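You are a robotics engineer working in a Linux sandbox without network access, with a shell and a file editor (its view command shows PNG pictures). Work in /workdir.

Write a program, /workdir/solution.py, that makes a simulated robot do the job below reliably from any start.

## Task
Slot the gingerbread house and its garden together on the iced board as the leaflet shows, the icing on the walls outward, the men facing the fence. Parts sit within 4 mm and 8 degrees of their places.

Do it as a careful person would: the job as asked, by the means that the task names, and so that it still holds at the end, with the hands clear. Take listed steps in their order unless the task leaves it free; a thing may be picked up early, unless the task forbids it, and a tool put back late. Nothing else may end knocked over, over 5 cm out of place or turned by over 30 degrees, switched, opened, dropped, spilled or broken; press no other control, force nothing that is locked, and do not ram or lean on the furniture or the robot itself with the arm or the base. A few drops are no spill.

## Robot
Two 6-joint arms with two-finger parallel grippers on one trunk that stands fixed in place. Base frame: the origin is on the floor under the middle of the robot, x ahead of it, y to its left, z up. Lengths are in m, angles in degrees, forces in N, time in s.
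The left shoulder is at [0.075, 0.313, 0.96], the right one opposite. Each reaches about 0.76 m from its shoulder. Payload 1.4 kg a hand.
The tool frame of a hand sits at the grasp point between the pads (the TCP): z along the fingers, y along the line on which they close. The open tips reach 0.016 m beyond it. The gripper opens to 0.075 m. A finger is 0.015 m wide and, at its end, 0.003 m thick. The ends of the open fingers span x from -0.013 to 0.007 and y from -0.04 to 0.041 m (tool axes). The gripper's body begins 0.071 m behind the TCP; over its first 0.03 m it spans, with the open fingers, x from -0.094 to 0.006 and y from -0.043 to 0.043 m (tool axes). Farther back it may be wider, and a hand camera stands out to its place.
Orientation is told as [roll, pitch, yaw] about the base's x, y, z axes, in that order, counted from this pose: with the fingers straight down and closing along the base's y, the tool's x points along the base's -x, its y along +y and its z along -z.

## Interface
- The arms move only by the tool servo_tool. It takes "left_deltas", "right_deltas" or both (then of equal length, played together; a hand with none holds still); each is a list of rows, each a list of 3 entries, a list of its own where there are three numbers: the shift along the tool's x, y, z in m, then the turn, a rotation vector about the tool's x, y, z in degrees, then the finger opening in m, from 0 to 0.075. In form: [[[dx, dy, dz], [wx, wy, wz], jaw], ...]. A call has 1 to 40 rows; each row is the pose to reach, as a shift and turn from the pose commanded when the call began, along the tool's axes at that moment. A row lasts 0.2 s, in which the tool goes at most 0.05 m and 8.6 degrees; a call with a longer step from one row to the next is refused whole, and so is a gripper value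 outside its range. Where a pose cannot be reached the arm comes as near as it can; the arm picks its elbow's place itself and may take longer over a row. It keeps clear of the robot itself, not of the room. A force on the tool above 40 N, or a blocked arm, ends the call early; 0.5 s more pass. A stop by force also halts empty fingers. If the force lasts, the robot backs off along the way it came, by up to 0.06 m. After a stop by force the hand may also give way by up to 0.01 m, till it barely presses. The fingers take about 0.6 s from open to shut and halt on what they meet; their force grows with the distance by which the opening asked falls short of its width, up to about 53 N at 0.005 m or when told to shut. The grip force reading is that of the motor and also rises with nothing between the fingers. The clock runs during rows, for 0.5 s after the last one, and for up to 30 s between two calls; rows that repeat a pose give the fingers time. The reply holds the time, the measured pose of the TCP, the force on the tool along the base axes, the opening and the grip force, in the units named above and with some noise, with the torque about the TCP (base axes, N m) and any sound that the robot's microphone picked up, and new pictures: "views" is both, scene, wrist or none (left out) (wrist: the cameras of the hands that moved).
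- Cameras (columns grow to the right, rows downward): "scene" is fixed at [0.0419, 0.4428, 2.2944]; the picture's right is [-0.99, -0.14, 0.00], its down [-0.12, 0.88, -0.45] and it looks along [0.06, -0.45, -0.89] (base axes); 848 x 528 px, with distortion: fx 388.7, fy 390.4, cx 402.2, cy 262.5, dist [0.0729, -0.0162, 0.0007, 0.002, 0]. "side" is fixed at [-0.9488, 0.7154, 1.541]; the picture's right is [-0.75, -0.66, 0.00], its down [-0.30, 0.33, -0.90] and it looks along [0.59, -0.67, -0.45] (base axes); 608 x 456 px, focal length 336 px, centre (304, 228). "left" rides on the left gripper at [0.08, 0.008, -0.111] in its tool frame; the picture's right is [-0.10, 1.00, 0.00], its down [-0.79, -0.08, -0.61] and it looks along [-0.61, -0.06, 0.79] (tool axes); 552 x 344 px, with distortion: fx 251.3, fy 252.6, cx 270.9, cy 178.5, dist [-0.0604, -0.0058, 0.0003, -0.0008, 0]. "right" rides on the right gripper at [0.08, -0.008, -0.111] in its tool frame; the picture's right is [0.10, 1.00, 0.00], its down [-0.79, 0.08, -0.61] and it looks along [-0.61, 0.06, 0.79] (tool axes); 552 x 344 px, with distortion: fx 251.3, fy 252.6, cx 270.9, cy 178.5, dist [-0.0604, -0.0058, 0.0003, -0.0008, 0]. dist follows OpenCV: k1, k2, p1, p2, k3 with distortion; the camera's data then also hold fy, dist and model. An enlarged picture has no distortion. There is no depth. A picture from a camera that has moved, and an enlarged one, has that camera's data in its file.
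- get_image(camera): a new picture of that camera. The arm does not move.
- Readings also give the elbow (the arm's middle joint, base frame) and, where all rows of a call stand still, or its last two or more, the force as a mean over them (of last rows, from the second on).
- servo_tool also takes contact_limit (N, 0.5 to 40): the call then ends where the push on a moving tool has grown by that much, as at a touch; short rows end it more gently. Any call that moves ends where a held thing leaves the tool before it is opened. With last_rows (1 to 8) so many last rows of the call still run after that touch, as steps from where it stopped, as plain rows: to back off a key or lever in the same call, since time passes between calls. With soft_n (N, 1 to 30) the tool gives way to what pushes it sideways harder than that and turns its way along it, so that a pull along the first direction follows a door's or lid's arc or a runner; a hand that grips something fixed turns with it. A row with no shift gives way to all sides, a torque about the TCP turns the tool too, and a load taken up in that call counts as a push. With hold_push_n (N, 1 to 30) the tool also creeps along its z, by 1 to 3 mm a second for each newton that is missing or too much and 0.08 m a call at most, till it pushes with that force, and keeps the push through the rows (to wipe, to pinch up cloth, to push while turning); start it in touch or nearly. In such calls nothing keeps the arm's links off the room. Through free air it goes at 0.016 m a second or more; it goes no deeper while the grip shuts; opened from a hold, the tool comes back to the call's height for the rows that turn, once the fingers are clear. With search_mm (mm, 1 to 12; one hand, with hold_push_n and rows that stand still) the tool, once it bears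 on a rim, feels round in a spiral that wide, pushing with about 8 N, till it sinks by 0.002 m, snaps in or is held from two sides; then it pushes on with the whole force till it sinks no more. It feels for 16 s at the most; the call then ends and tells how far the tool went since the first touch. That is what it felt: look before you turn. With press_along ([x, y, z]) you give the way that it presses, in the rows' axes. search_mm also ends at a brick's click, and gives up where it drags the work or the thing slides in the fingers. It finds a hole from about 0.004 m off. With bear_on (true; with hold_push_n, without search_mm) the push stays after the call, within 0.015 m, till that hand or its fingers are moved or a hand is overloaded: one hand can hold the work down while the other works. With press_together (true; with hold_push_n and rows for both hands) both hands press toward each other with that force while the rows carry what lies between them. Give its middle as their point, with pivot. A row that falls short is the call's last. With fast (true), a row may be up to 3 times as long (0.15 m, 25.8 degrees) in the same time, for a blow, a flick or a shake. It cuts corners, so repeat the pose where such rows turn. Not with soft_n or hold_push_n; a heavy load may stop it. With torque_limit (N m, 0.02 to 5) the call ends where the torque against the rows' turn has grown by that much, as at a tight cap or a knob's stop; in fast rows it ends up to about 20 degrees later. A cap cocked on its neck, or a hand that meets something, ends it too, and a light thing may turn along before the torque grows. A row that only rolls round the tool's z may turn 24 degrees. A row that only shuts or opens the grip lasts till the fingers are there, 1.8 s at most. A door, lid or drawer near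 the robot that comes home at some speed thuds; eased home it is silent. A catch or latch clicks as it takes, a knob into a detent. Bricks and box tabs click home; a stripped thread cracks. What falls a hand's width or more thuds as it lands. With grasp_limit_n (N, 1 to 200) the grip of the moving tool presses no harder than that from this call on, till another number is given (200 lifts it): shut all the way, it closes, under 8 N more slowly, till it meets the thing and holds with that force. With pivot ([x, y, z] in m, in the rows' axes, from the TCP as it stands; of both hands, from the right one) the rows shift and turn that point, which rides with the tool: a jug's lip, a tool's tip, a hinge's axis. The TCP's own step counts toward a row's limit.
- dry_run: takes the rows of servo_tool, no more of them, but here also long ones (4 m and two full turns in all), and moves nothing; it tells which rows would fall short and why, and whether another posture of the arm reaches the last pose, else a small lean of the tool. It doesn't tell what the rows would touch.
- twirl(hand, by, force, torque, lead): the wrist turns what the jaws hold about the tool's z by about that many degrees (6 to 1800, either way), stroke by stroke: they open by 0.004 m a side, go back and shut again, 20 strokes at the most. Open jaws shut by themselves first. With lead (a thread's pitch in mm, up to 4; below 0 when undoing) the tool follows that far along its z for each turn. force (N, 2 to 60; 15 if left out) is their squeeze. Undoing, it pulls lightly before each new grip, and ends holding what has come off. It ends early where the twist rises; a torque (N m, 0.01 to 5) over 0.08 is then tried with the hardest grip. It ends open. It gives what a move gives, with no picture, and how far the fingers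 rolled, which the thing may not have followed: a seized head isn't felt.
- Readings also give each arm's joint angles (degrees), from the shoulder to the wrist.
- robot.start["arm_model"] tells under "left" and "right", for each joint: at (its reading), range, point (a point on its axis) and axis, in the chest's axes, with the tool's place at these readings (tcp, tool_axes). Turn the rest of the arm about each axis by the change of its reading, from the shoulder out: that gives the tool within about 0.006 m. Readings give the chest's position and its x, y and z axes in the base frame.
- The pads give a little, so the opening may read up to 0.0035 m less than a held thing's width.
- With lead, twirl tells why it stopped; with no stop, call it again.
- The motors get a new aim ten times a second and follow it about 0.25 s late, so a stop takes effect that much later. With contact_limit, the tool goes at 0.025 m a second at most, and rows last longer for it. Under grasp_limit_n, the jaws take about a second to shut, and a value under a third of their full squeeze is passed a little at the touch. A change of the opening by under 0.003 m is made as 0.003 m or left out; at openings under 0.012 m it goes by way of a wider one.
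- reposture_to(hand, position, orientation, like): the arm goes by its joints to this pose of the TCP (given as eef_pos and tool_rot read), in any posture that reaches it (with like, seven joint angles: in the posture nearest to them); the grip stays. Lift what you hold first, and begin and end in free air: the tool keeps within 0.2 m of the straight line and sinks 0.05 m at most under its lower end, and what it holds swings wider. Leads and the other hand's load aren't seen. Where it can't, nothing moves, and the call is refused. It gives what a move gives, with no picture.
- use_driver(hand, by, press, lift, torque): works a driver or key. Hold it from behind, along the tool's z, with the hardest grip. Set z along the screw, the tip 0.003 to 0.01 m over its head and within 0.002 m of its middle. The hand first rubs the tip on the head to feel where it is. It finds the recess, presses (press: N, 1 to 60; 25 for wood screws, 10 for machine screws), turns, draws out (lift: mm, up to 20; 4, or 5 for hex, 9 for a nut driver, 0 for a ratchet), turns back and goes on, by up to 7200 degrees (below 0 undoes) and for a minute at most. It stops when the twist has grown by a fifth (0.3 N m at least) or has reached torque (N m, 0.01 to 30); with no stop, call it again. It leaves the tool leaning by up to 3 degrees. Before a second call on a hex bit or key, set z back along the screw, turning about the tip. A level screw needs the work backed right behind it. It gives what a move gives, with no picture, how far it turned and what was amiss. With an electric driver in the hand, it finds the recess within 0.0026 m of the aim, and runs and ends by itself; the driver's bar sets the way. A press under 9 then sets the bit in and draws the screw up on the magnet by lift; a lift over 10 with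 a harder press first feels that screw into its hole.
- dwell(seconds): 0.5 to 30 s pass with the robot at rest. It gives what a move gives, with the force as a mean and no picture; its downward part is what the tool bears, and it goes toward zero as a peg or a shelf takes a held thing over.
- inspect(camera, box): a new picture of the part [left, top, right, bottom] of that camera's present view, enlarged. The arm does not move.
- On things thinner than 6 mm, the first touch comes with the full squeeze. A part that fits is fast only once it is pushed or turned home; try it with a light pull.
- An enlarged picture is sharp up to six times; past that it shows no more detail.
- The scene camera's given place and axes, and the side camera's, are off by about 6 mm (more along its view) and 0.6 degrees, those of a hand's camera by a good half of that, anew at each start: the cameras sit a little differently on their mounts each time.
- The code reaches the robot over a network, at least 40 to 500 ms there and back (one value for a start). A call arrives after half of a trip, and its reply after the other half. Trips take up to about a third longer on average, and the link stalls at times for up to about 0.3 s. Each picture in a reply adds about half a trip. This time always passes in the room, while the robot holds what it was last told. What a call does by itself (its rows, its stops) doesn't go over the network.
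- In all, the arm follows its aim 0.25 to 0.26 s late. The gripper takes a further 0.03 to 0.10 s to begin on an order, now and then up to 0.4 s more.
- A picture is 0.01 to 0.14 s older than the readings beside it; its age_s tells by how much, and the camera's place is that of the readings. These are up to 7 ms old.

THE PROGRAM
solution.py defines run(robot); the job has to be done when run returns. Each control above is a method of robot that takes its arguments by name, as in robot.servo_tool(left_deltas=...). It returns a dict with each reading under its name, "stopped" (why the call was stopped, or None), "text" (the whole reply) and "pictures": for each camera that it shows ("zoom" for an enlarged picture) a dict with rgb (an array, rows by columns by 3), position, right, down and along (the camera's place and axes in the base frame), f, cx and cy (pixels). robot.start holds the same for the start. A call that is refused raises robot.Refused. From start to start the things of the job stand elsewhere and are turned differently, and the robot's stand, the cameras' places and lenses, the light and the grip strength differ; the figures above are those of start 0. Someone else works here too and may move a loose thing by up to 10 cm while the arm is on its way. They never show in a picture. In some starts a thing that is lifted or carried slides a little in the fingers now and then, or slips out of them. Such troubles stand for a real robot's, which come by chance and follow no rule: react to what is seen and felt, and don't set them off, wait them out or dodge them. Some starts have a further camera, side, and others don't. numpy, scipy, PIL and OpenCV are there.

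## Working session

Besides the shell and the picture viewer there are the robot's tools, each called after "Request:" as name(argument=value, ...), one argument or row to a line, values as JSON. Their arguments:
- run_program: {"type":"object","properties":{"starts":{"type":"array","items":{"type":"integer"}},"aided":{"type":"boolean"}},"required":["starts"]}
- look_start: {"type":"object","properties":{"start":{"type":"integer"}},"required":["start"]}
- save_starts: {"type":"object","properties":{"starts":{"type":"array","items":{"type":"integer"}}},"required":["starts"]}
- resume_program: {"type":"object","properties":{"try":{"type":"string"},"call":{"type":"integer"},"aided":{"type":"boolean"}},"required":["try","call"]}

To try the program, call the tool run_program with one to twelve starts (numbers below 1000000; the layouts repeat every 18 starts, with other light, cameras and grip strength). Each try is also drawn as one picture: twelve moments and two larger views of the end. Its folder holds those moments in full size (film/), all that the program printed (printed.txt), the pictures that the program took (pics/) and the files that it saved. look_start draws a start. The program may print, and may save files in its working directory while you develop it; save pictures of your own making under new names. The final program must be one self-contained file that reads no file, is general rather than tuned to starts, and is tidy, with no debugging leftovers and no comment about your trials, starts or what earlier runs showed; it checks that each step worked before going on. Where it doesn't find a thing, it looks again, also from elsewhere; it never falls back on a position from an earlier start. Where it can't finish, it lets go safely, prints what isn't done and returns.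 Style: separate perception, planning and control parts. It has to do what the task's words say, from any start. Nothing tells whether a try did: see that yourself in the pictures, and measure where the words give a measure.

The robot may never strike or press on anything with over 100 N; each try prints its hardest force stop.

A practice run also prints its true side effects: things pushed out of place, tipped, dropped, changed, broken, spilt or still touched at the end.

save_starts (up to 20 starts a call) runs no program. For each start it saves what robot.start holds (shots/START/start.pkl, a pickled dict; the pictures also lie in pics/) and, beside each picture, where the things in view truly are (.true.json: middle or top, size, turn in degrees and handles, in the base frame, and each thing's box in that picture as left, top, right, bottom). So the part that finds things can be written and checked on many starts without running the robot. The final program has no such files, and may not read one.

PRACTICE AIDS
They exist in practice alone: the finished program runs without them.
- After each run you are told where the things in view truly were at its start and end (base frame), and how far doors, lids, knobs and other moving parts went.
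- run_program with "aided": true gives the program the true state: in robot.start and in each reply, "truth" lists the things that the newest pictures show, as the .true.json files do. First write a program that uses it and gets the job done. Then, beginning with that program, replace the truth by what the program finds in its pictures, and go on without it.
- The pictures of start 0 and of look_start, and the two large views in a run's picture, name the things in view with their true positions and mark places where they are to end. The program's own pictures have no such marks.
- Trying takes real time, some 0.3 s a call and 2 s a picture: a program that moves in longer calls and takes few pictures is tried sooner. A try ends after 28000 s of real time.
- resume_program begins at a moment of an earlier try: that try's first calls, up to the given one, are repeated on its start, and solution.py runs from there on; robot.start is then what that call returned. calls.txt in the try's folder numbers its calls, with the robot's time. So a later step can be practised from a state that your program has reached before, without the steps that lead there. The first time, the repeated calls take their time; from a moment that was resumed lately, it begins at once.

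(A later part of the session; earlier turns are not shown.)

Request:
run_program(
  starts=[2,13,14,17,4,8],
)

```text
start 2: the program ran to its end; ended at 2828 s after 1190 calls; force stops 0; side effects: house wall l broken; picture: runs/030_start2/film.png
truly, at the start (base frame, m): iced cake board middle [0.404, 0.038, 0.752], turned -85.0 degrees; door gable middle [0.464, 0.375, 0.807], turned -90.0 degrees; window gable middle [0.444, -0.312, 0.807], turned -80.0 degrees; gingerbread wall middle [0.404, 0.375, 0.781], turned -90.0 degrees; gingerbread wall middle [0.385, -0.323, 0.781], turned -80.0 degrees; gingerbread door middle [0.349, 0.305, 0.774], turned -90.0 degrees; short tree biscuit middle [0.464, 0.26, 0.779], turned -90.0 degrees; tall tree biscuit middle [0.424, -0.199, 0.788], turned -80.0 degrees; gingerbread man middle [0.404, 0.26, 0.784], turned -90.0 degrees; gingerbread man middle [0.365, -0.209, 0.784], turned -80.0 degrees; gingerbread fence middle [0.349, 0.39, 0.768], turned -90.0 degrees; gingerbread fence middle [0.334, -0.347, 0.768], turned -80.0 degrees; short peppermint stick middle [0.349, 0.24, 0.775], turned -90.0 degrees; short peppermint stick middle [0.307, -0.199, 0.775], turned -80.0 degrees; gingerbread roof middle [0.268, 0.428, 0.769], turned 101.0 degrees; gingerbread roof middle [0.223, -0.345, 0.769], turned 11.0 degrees
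truly, at the end (base frame, m): iced cake board middle [0.367, -0.003, 0.752], turned -72.0 degrees; door gable middle [0.371, -0.002, 0.815], turned -72.0 degrees; window gable middle [0.444, 0.022, 0.814], turned 108.0 degrees; gingerbread wall middle [0.395, 0.048, 0.8], turned -161.0 degrees; gingerbread wall middle [0.419, -0.026, 0.8], turned 18.0 degrees; gingerbread door middle [0.357, -0.025, 0.781], turned -162.0 degrees; short tree biscuit middle [0.464, 0.26, 0.779], turned -90.0 degrees; tall tree biscuit middle [0.421, -0.219, 0.788], turned -80.0 degrees; gingerbread man middle [0.404, 0.26, 0.784], turned -90.0 degrees; gingerbread man middle [0.362, -0.229, 0.784], turned -80.0 degrees; gingerbread fence middle [0.349, 0.39, 0.768], turned -90.0 degrees; gingerbread fence middle [0.331, -0.368, 0.768], turned -80.0 degrees; short peppermint stick middle [0.349, 0.24, 0.775], turned -90.0 degrees; short peppermint stick middle [0.304, -0.219, 0.775], turned -80.0 degrees; gingerbread roof middle [0.405, 0.094, 0.808], turned 113.0 degrees; gingerbread roof middle [0.22, -0.366, 0.769], turned 12.0 degrees
ridge stick: it does not go in
ridge stick: it does not go in
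ridge stick: it does not go in
ridge stick: it does not go in
left wall: it is not down in its place
left wall: no hand holds it the right way
left wall: it is not down in its place
left wall: the left arm stopped (stopped in row 7 (left hand): the held thing left the tool; the commanded pose is now the measured one)
left wall: it is not where it was
left wall: it does not go in
left roof: it does not go in
left roof: it does not go in
left roof: it does not go in
left roof: it does not go in
left roof: it does not go in
left roof: it is not in its place
left roof: it is nowhere to be seen
left roof: it is nowhere to be seen
undone ['left roof', 'right roof', 'ridge stick', 'short tree', 'tall tree', 'left man', 'right man', 'left fence', 'right fence', 'left post', 'right post']
t 2828 calls 920 real 4921 cpu 830 fitted: 1?11100000000000

start 13: the program ran to its end; ended at 2378 s after 1291 calls; force stops 1, the hardest at 40 N; side effects: none; picture: runs/030_start13/film.png
truly, at the start (base frame, m): iced cake board middle [0.493, -0.126, 0.752], turned -16.0 degrees; door gable middle [0.614, 0.225, 0.807], turned -90.0 degrees; window gable middle [0.619, -0.468, 0.807], turned -90.0 degrees; gingerbread wall middle [0.554, 0.225, 0.781], turned -90.0 degrees; gingerbread wall middle [0.559, -0.468, 0.781], turned -90.0 degrees; gingerbread door middle [0.499, 0.155, 0.774], turned -90.0 degrees; short tree biscuit middle [0.614, 0.11, 0.779], turned -90.0 degrees; tall tree biscuit middle [0.619, -0.353, 0.788], turned -90.0 degrees; gingerbread man middle [0.554, 0.11, 0.784], turned -90.0 degrees; gingerbread man middle [0.559, -0.353, 0.784], turned -90.0 degrees; gingerbread fence middle [0.499, 0.24, 0.768], turned -90.0 degrees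; gingerbread fence middle [0.504, -0.483, 0.768], turned -90.0 degrees; short peppermint stick middle [0.499, 0.09, 0.775], turned -90.0 degrees; short peppermint stick middle [0.504, -0.333, 0.775], turned -90.0 degrees; gingerbread roof middle [0.424, 0.225, 0.769], turned -90.0 degrees; gingerbread roof middle [0.411, -0.519, 0.769], turned 76.0 degrees
truly, at the end (base frame, m): iced cake board middle [0.348, -0.085, 0.752], turned -65.0 degrees; door gable middle [0.352, -0.083, 0.814], turned -65.0 degrees; window gable middle [0.417, -0.052, 0.814], turned 115.0 degrees; gingerbread wall middle [0.367, -0.03, 0.8], turned -155.0 degrees; gingerbread wall middle [0.401, -0.103, 0.8], turned 25.0 degrees; gingerbread door middle [0.341, -0.109, 0.781], turned -154.0 degrees; short tree biscuit middle [0.334, 0.029, 0.786], turned -65.0 degrees; tall tree biscuit middle [0.334, 0.03, 0.807], turned 25.0 degrees; gingerbread man middle [0.278, -0.04, 0.791], turned -65.0 degrees; gingerbread man middle [0.411, -0.174, 0.791], turned -65.0 degrees; gingerbread fence middle [0.23, -0.042, 0.775], turned -65.0 degrees; gingerbread fence middle [0.303, -0.203, 0.775], turned -65.0 degrees; short peppermint stick middle [0.255, -0.097, 0.783], turned -123.0 degrees; short peppermint stick middle [0.279, -0.148, 0.782], turned -51.0 degrees; gingerbread roof middle [0.366, -0.028, 0.857], turned 115.0 degrees; gingerbread roof middle [0.403, -0.106, 0.857], turned -65.0 degrees
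ridge stick: it does not go in
ridge stick: it does not go in
left rack: the left arm stopped (stopped in row 1 (left hand): the force on the tool passed its limit at 40 N (the readings are from after the stop); the commanded pose is now the measured one)
board: the fingers have met something
board: the fingers have met something
board: the fingers have met something
board: the fingers have met something
board: the fingers have met something
board: the fingers have met something
board: the fingers have met something
door gable: it is not down in its place
board: the fingers have met something
window gable: it is not in its place
left fence: it does not go in
left rack: the fingers have met something
left rack: the fingers shut to 0 mm instead of 7
right rack: the fingers have met something
right rack: the fingers have met something
right rack: the fingers have met something
undone []
t 2378 calls 990 real 3699 cpu 212 fitted: 1111111111111111

start 14: the program ran to its end; ended at 1166 s after 748 calls; force stops 0; side effects: none; picture: runs/030_start14/film.png
truly, at the start (base frame, m): iced cake board middle [0.376, -0.021, 0.752], turned -82.0 degrees; door gable middle [0.464, 0.325, 0.807], turned -90.0 degrees; window gable middle [0.464, -0.365, 0.807], turned -90.0 degrees; gingerbread wall middle [0.404, 0.325, 0.781], turned -90.0 degrees; gingerbread wall middle [0.404, -0.365, 0.781], turned -90.0 degrees; gingerbread door middle [0.349, 0.255, 0.774], turned -90.0 degrees; short tree biscuit middle [0.464, 0.21, 0.779], turned -90.0 degrees; tall tree biscuit middle [0.464, -0.25, 0.788], turned -90.0 degrees; gingerbread man middle [0.404, 0.21, 0.784], turned -90.0 degrees; gingerbread man middle [0.404, -0.25, 0.784], turned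 -90.0 degrees; gingerbread fence middle [0.349, 0.34, 0.768], turned -90.0 degrees; gingerbread fence middle [0.349, -0.38, 0.768], turned -90.0 degrees; short peppermint stick middle [0.349, 0.19, 0.775], turned -90.0 degrees; short peppermint stick middle [0.349, -0.23, 0.775], turned -90.0 degrees; gingerbread roof middle [0.274, 0.325, 0.769], turned -90.0 degrees; gingerbread roof middle [0.245, -0.411, 0.769], turned 136.0 degrees
truly, at the end (base frame, m): iced cake board middle [0.367, -0.024, 0.752], turned -76.0 degrees; door gable middle [0.376, -0.021, 0.814], turned -76.0 degrees; window gable middle [0.446, -0.003, 0.814], turned 104.0 degrees; gingerbread wall middle [0.398, 0.027, 0.8], turned -166.0 degrees; gingerbread wall middle [0.418, -0.052, 0.8], turned 14.0 degrees; gingerbread door middle [0.355, -0.046, 0.781], turned 14.0 degrees; short tree biscuit middle [0.464, 0.21, 0.779], turned -90.0 degrees; tall tree biscuit middle [0.464, -0.25, 0.788], turned -90.0 degrees; gingerbread man middle [0.404, 0.21, 0.784], turned -90.0 degrees; gingerbread man middle [0.404, -0.25, 0.784], turned -90.0 degrees; gingerbread fence middle [0.349, 0.34, 0.768], turned -90.0 degrees; gingerbread fence middle [0.349, -0.38, 0.768], turned -90.0 degrees; short peppermint stick middle [0.349, 0.19, 0.775], turned -90.0 degrees; short peppermint stick middle [0.349, -0.23, 0.775], turned -90.0 degrees; gingerbread roof middle [0.406, 0.031, 0.857], turned 104.0 degrees; gingerbread roof middle [0.273, -0.365, 0.769], turned -90.0 degrees
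window gable: it does not go in
left roof: it does not go in
left roof: it does not go in
right roof: it does not go in
right roof: it does not go in
right roof: it does not go in
right roof: it does not go in
right roof: it does not go in
right roof: it does not go in
right roof: it does not go in
right roof: it does not go in
undone ['right roof', 'ridge stick', 'short tree', 'tall tree', 'left man', 'right man', 'left fence', 'right fence', 'left post', 'right post']
t 1166 calls 618 real 2226 cpu 80 fitted: ??11110000000000

start 17: the program ran to its end; ended at 1450 s after 882 calls; force stops 0; side effects: none; picture: runs/030_start17/film.png
truly, at the start (base frame, m): iced cake board middle [0.503, -0.016, 0.752], turned -90.0 degrees; door gable middle [0.564, 0.325, 0.807], turned -90.0 degrees; window gable middle [0.574, -0.35, 0.807], turned -87.0 degrees; gingerbread wall middle [0.504, 0.325, 0.781], turned -90.0 degrees; gingerbread wall middle [0.514, -0.353, 0.781], turned -87.0 degrees; gingerbread door middle [0.449, 0.255, 0.774], turned -90.0 degrees; short tree biscuit middle [0.564, 0.21, 0.779], turned -90.0 degrees; tall tree biscuit middle [0.567, -0.235, 0.788], turned -87.0 degrees; gingerbread man middle [0.504, 0.21, 0.784], turned -90.0 degrees; gingerbread man middle [0.507, -0.239, 0.784], turned -87.0 degrees; gingerbread fence middle [0.449, 0.34, 0.768], turned -90.0 degrees; gingerbread fence middle [0.46, -0.372, 0.768], turned -87.0 degrees; short peppermint stick middle [0.449, 0.19, 0.775], turned -90.0 degrees; short peppermint stick middle [0.451, -0.222, 0.775], turned -87.0 degrees; gingerbread roof middle [0.367, 0.317, 0.769], turned 105.0 degrees; gingerbread roof middle [0.375, -0.393, 0.769],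 turned 65.0 degrees
truly, at the end (base frame, m): iced cake board middle [0.357, -0.02, 0.752], turned -74.0 degrees; door gable middle [0.361, -0.019, 0.814], turned -74.0 degrees; window gable middle [0.43, 0.002, 0.814], turned 107.0 degrees; gingerbread wall middle [0.384, 0.03, 0.8], turned -164.0 degrees; gingerbread wall middle [0.407, -0.048, 0.8], turned 17.0 degrees; gingerbread door middle [0.346, -0.043, 0.781], turned -163.0 degrees; short tree biscuit middle [0.359, 0.093, 0.786], turned -74.0 degrees; tall tree biscuit middle [0.359, 0.094, 0.807], turned 16.0 degrees; gingerbread man middle [0.294, 0.034, 0.791], turned -73.0 degrees; gingerbread man middle [0.407, -0.119, 0.791], turned -74.0 degrees; gingerbread fence middle [0.246, 0.038, 0.775], turned -74.0 degrees; gingerbread fence middle [0.295, -0.131, 0.775], turned -74.0 degrees; short peppermint stick middle [0.262, -0.019, 0.783], turned -132.0 degrees; short peppermint stick middle [0.278, -0.073, 0.783], turned -59.0 degrees; gingerbread roof middle [0.383, 0.033, 0.857], turned 107.0 degrees; gingerbread roof middle [0.407, -0.05, 0.857], turned -73.0 degrees
left roof: it does not go in
short tree: it does not go in
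undone []
t 1450 calls 679 real 2474 cpu 135 fitted: 1?11111111111111

start 4: the program ran to its end; ended at 2352 s after 1090 calls; force stops 0; side effects: none; picture: runs/030_start4/film.png
truly, at the start (base frame, m): iced cake board middle [0.428, 0.06, 0.752], turned 180.0 degrees; door gable middle [0.514, 0.375, 0.807], turned -90.0 degrees; window gable middle [0.474, -0.327, 0.807], turned -92.0 degrees; gingerbread wall middle [0.454, 0.375, 0.781], turned -90.0 degrees; gingerbread wall middle [0.414, -0.324, 0.781], turned -92.0 degrees; gingerbread door middle [0.399, 0.305, 0.774], turned -90.0 degrees; short tree biscuit middle [0.514, 0.26, 0.779], turned -90.0 degrees; tall tree biscuit middle [0.479, -0.212, 0.788], turned -92.0 degrees; gingerbread man middle [0.454, 0.26, 0.784], turned -90.0 degrees; gingerbread man middle [0.42, -0.209, 0.784], turned -92.0 degrees; gingerbread fence middle [0.399, 0.39, 0.768], turned -90.0 degrees; gingerbread fence middle [0.359, -0.337, 0.768], turned -92.0 degrees; short peppermint stick middle [0.399, 0.24, 0.775], turned -90.0 degrees; short peppermint stick middle [0.365, -0.187, 0.775], turned -92.0 degrees; gingerbread roof middle [0.315, 0.446, 0.769], turned 33.0 degrees; gingerbread roof middle [0.27, -0.34, 0.769], turned 34.0 degrees
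truly, at the end (base frame, m): iced cake board middle [0.361, 0.017, 0.752], turned -75.0 degrees; door gable middle [0.381, 0.022, 0.812], turned -75.0 degrees; window gable middle [0.434, 0.037, 0.814], turned 105.0 degrees; gingerbread wall middle [0.444, 0.375, 0.779], turned -90.0 degrees; gingerbread wall middle [0.419, -0.333, 0.781], turned -92.0 degrees; gingerbread door middle [0.399, 0.305, 0.774], turned -90.0 degrees; short tree biscuit middle [0.514, 0.26, 0.779], turned -90.0 degrees; tall tree biscuit middle [0.483, -0.221, 0.788], turned -92.0 degrees; gingerbread man middle [0.454, 0.26, 0.784], turned -90.0 degrees; gingerbread man middle [0.423, -0.219, 0.784], turned -92.0 degrees; gingerbread fence middle [0.399, 0.39, 0.768], turned -90.0 degrees; gingerbread fence middle [0.363, -0.347, 0.768], turned -92.0 degrees; short peppermint stick middle [0.399, 0.24, 0.775], turned -90.0 degrees; short peppermint stick middle [0.369, -0.198, 0.775], turned -93.0 degrees; gingerbread roof middle [0.315, 0.446, 0.769], turned 33.0 degrees; gingerbread roof middle [0.274, -0.349, 0.769], turned 34.0 degrees
board: the fingers have met something
window gable: it does not go in
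left wall: no hand holds it the right way
left wall: no hand holds it the right way
left wall: no hand holds it the right way
left wall: no hand holds it the right way
left wall: no hand holds it the right way
left wall: no hand holds it the right way
left wall: no hand holds it the right way
left wall: no hand holds it the right way
undone ['left wall', 'right wall', 'door', 'left roof', 'right roof', 'ridge stick', 'short tree', 'tall tree', 'left man', 'right man', 'left fence', 'right fence', 'left post', 'right post']
t 2351 calls 892 real 4102 cpu 280 fitted: ?100000000000000

start 8: the program ran to its end; ended at 1684 s after 956 calls; force stops 0; side effects: none; picture: runs/030_start8/film.png
truly, at the start (base frame, m): iced cake board middle [0.541, 0.041, 0.752], turned -86.0 degrees; door gable middle [0.614, 0.375, 0.807], turned -90.0 degrees; window gable middle [0.58, -0.326, 0.807], turned -94.0 degrees; gingerbread wall middle [0.554, 0.375, 0.781], turned -90.0 degrees; gingerbread wall middle [0.52, -0.322, 0.781], turned -94.0 degrees; gingerbread door middle [0.499, 0.305, 0.774], turned -90.0 degrees; short tree biscuit middle [0.614, 0.26, 0.779], turned -90.0 degrees; tall tree biscuit middle [0.588, -0.211, 0.788], turned -94.0 degrees; gingerbread man middle [0.554, 0.26, 0.784], turned -90.0 degrees; gingerbread man middle [0.528, -0.208, 0.784], turned -94.0 degrees; gingerbread fence middle [0.499, 0.39, 0.768], turned -90.0 degrees; gingerbread fence middle [0.464, -0.334, 0.768], turned -94.0 degrees; short peppermint stick middle [0.499, 0.24, 0.775], turned -90.0 degrees; short peppermint stick middle [0.474, -0.184, 0.775], turned -94.0 degrees; gingerbread roof middle [0.418, 0.415, 0.769], turned 162.0 degrees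; gingerbread roof middle [0.397, -0.304, 0.769], turned 171.0 degrees
truly, at the end (base frame, m): iced cake board middle [0.361, 0.024, 0.752], turned -72.0 degrees; door gable middle [0.366, 0.026, 0.814], turned -73.0 degrees; window gable middle [0.434, 0.047, 0.815], turned 108.0 degrees; gingerbread wall middle [0.389, 0.074, 0.8], turned -162.0 degrees; gingerbread wall middle [0.413, -0.002, 0.8], turned 18.0 degrees; gingerbread door middle [0.351, 0.002, 0.781], turned 17.0 degrees; short tree biscuit middle [0.361, 0.138, 0.786], turned -73.0 degrees; tall tree biscuit middle [0.361, 0.137, 0.807], turned -164.0 degrees; gingerbread man middle [0.298, 0.077, 0.791], turned -73.0 degrees; gingerbread man middle [0.412, -0.073, 0.791], turned -72.0 degrees; gingerbread fence middle [0.25, 0.08, 0.775], turned -72.0 degrees; gingerbread fence middle [0.301, -0.087, 0.775], turned -73.0 degrees; short peppermint stick middle [0.267, 0.023, 0.782], turned -132.0 degrees; short peppermint stick middle [0.284, -0.03, 0.782], turned -57.0 degrees; gingerbread roof middle [0.388, 0.078, 0.857], turned 108.0 degrees; gingerbread roof middle [0.414, -0.004, 0.857], turned -72.0 degrees
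right roof: it does not go in
right roof: it does not go in
right fence: it is not in its place
undone []
t 1684 calls 719 real 2804 cpu 285 fitted: 1111111111111111
```

```bash
cd /workdir; awk '$1>=95' runs/030_start14/log.txt | grep -v -E '^ *[0-9]+ +(choose_view|push|line|track|set_jaw|> grasp|carry|> work) ' | cut -c1-165 | sed -n '18,135p'
```

```text
  182      grip right std score 11.8 lean 15 open 31
  192     refit_seated right window gable True 0.81 [0.0 0.0 -0.0 0.0 0.0 -0.0]  
  204     shut  5.4 
  215    align right left window gable board True 0.79 hold [-0.2 0.5 0.5 -0.0 0.1 0.0]  #19 #20 
  225    align right window gable board True 0.76 hold [-0.2 -0.4 0.5 -0.0 0.1 -0.5]  #21  
  225   > work_home 
  231    enter  False corner [ 5.6  1.6 11.4] aim [0. 0.] 
  234    allow_for_slide  True [-0.2 -0.4 0.5 -0.0 0.1 -0.5] 
  241    enter  True corner [2.7 1.8 8.6] aim [2. 0.] 
  243    allow_for_slide  True [-0.2 -0.4 0.5 -0.0 0.1 -0.5] 
  251    enter  True corner [-3.8  0.7  8.8] aim [-2.  0.] 
  253    allow_for_slide  True [-0.2 -0.4 0.5 -0.0 0.1 -0.5] 
  253   work_home  False 
  253  PRINT window gable: it does not go in
  256  > carry window gable board
  265    align right left window gable board True 0.82 hold [-3.1 -0.6 3.3 0.2 -7.1 -0.1]  #22 #23 
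  274    align right window gable board True 0.76 hold [-3.1 -0.6 3.3 -0.5 -7.1 -0.3]  #24  
  274   > work_home 
  282    enter  True corner [-1.4  2.7  0.9] aim [0. 0.] 
  282   work_home  True 
  282    set_straight  [-0.4 0.6 -0.2 -0.1 -0.2 0.2] 
  286  > verify window gable
  294   examine right window gable 0.87 [-0.5 0.1 0.8 -0.1 -0.4 0.1] sits #25 
  294  > carry left wall board
  294      grip left std score 5.9 lean 30 open 31
  305     refit_seated left left wall True 0.78 [0.0 0.1 -0.0 0.0 0.0 0.1]  
  316     shut  5.3 
  326    align left right left wall board True 0.72 hold [0.3 0.4 -0.1 -0.2 -0.3 0.1] [0.5 0.7 0.0 0.3 -0.2 -1.0] [-0.4 -0.9 -0.3 0.1 0.1 -0.4] #26 #27 (0.8s)
  326   > work_home 
  338    enter  False corner [ 3.3  0.3 33.9] aim [0. 0.] 
  343   work_home  True 
  343    set_straight  [-0.2 0.6 0.1 -0.3 0.2 0.1] 
  347  > verify left wall right
  347   examine right left wall 0.73 [-0.8 2.9 0.4 -5.0 0.5 -0.1] OFF #28 
  355   examine left left wall 0.98 [-2.3 0.6 0.3 -0.2 0.1 0.3] sits #29 
  355  > verify door gable
  360   examine left door gable 0.81 [0.2 0.9 0.2 0.3 0.2 -0.3] sits #30 
  360  > verify window gable
  372   examine right window gable 0.83 [-0.5 -4.0 -1.0 3.8 -0.1 -0.9] OFF #31 
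  378   examine right window gable 0.83 [-0.4 -4.4 0.2 3.5 -0.1 0.7] OFF #32 
  378      grip right std score 12.8 lean 25 open 31
  381     refit_seated right window gable True 0.62 [-0.4 0.2 -0.9 3.2 -0.2 -0.8]  
  394     shut  5.0 
  395    set_straight  [-0.2 -0.7 -0.1 0.1 0.3 0.1] 
  403   examine right window gable 0.75 [-0.3 0.2 0.2 0.3 0.1 -0.0] sits #33 
  403  > carry right wall board
  403      grip right std score 6.5 lean 15 open 31
  408     refit_seated right right wall True 0.85 [-0.0 0.0 -0.1 -0.0 0.0 0.0]  
  419     shut  5.5 
  432    align right left right wall board True 0.84 hold [-0.1 -0.3 0.3 0.8 -0.2 -0.4] [0.3 -0.1 0.3 0.0 0.3 -0.1] [-0.4 0.5 -0.4 0.7 -0.1 -0.0] #34 #35 (0.6s)
  432   > work_home 
  445    enter  False corner [-3.6  1.8 33.6] aim [0. 0.] 
  450   work_home  True 
  450    set_straight  [0.3 -0.1 -0.1 -0.1 0.1 -0.0] 
  454  > verify right wall left
  454   examine left right wall 0.91 [-0.2 3.0 -0.0 -6.2 0.5 -0.3] OFF #36 
  464   examine right right wall 1.00 [-0.4 0.2 0.8 -0.1 -0.2 -0.2] sits #37 
  464  > verify door gable
  474   examine left door gable 0.76 [-0.8 0.6 -0.1 -0.1 -1.0 -0.3] sits #38 
  474  > verify window gable left
  474   examine left window gable 0.82 [-0.4 0.8 0.2 -0.2 -0.4 -1.4] sits #39 
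  474  > carry door board
  474      grip left std score 4.5 lean 25 open 31
  485     refit_seated left door True 0.50 [0.0 -0.0 -0.0 0.4 0.0 -0.0]  
  497     shut  5.7 
  518    align left right door board True 0.83 hold [0.4 -0.0 0.4 0.3 0.2 0.9]  #40 #41 (0.6s)
  518   > work_home 
  525    enter  True corner [-1.5 -4.1  4.6] aim [0. 0.] 
  526   work_home  True 
  529    set_straight  [-0.2 2.4 -0.1 -0.5 -0.1 -0.2] 
  533  > verify door right
  533   examine right door 0.92 [0.5 0.5 0.2 -1.0 0.4 -1.6] sits #42 
  533  > carry left roof board
  533      grip left std score 14.0 lean 0 open 44
  548     refit_loose left left roof True 1.04 mid [257.1 326.7 770.5] yaw -88 up [ -0.2   0.  100. ] #43 
  559     shut  19.5 
  570    align left right left roof board True 0.75 hold [0.8 -0.5 1.0 0.7 -0.0 -0.4] [-0.4 -0.4 0.1 -0.4 -0.2 0.1] [0.3 0.1 0.1 0.5 0.1 -0.2] #44 #45 (0.8s)
  578    align left left roof board True 0.73 hold [0.8 -0.6 1.0 0.7 -0.1 -0.4] [0.0 -0.4 0.0 -3.3 -0.0 0.0] [0.0 -0.0 -0.0 -0.5 0.0 -0.1] #46  
  578   > work_home 
  610   work_home  False 
  610  PRINT left roof: it does not go in
  612  > carry left roof board
  619    align left right left roof board True 0.77 hold [1.2 -1.0 2.4 -2.3 -3.5 3.4] [-0.3 -0.2 0.1 -2.8 0.1 0.1] [-0.1 0.3 0.1 3.1 0.2 0.1] #47 #48 (0.8s)
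  626    align left left roof board True 0.70 hold [1.3 -1.3 2.2 -2.7 -3.6 3.4] [-0.1 0.3 0.0 3.8 -0.0 0.1] [-0.0 0.4 0.0 4.3 0.0 -0.0] #49  
  626   > work_home 
  663   work_home  False 
  663  PRINT left roof: it does not go in
  665  > carry left roof board
  672    align left right left roof board True 0.72 hold [4.0 -1.2 4.2 -3.5 -17.7 4.3] [0.2 -0.4 0.1 -3.6 -0.2 0.1] [-0.2 -0.2 0.2 2.7 0.0 0.0] #50 #51 (0.8s)
  679    align left left roof board True 0.71 hold [4.1 -1.2 4.2 -3.7 -17.7 4.3] [0.2 -0.4 0.1 -3.6 -0.2 0.1] [-0.0 0.5 0.0 4.3 -0.0 0.1] #52  
  679   > work_home 
  688   work_home  True 
  691    set_straight  [-0.0 1.2 -0.0 -0.4 0.3 0.0] 
  694  > verify left roof
  697   examine left left roof 0.52 [-0.1 -1.1 -0.7 0.0 -0.8 -0.3] sits #53 
  700   examine left left roof 0.46 [-0.7 -1.1 -0.8 -0.0 0.3 -0.3] sits #54 
  700  > carry right roof board
  700      grip right std score 13.4 lean 0 open 44
  708     refit_loose right right roof True 0.99 mid [ 257.2 -410.6  770.1] yaw 138 up [ -0.3   0.1 100. ] #55 
  722     shut  19.6 
  734    align right left right roof board True 0.88 hold [-0.9 0.1 1.6 -0.2 -0.2 -0.3] [0.8 -0.5 -0.1 -0.3 0.4 -0.1] #56 #57 
  743    align right right roof board True 0.82 hold [-0.9 0.1 1.8 -0.0 -0.1 -0.4] [0.8 -0.5 -0.1 -0.3 0.4 -0.1] #58  
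  743   > work_home 
  776   work_home  False 
  776  PRINT right roof: it does not go in
  779  > carry right roof board
  786    align right left right roof board True 0.79 hold [0.8 -0.2 2.9 -0.7 -2.9 3.6] [1.3 0.6 0.2 -0.2 -0.0 0.0] #59 #60 (0.9s)
  795    align right right roof board True 0.77 hold [0.7 -0.2 3.0 -0.5 -2.9 3.7] [1.3 0.6 0.2 -0.2 -0.0 0.0] #61  
  795   > work_home 
  829   work_home  False 
  829  PRINT right roof: it does not go in
  831  > carry right roof board
  839    align right left right roof board True 0.77 hold [2.1 -0.4 0.8 -2.4 -8.5 5.2] [1.6 -2.8 -0.3 -0.5 -0.1 -0.3] #62 #63 (1.3s)
  849    align right right roof board True 0.79 hold [1.9 -0.5 0.9 -1.7 -8.6 5.7] [1.6 -2.8 -0.3 -0.5 -0.1 -0.3] #64  
  849   > work_home 
  879   work_home  False 
  879  PRINT right roof: it does not go in
  882  > carry right roof board
```

```bash
cd /workdir && wc -l src/*.py
```

```text
   229 src/a_geometry.py
   321 src/b_kit.py
   144 src/b_robot.py
   372 src/c_perception.py
   406 src/d_world.py
   437 src/e_planning.py
   332 src/f_control.py
   468 src/g_job.py
  2709 total
```

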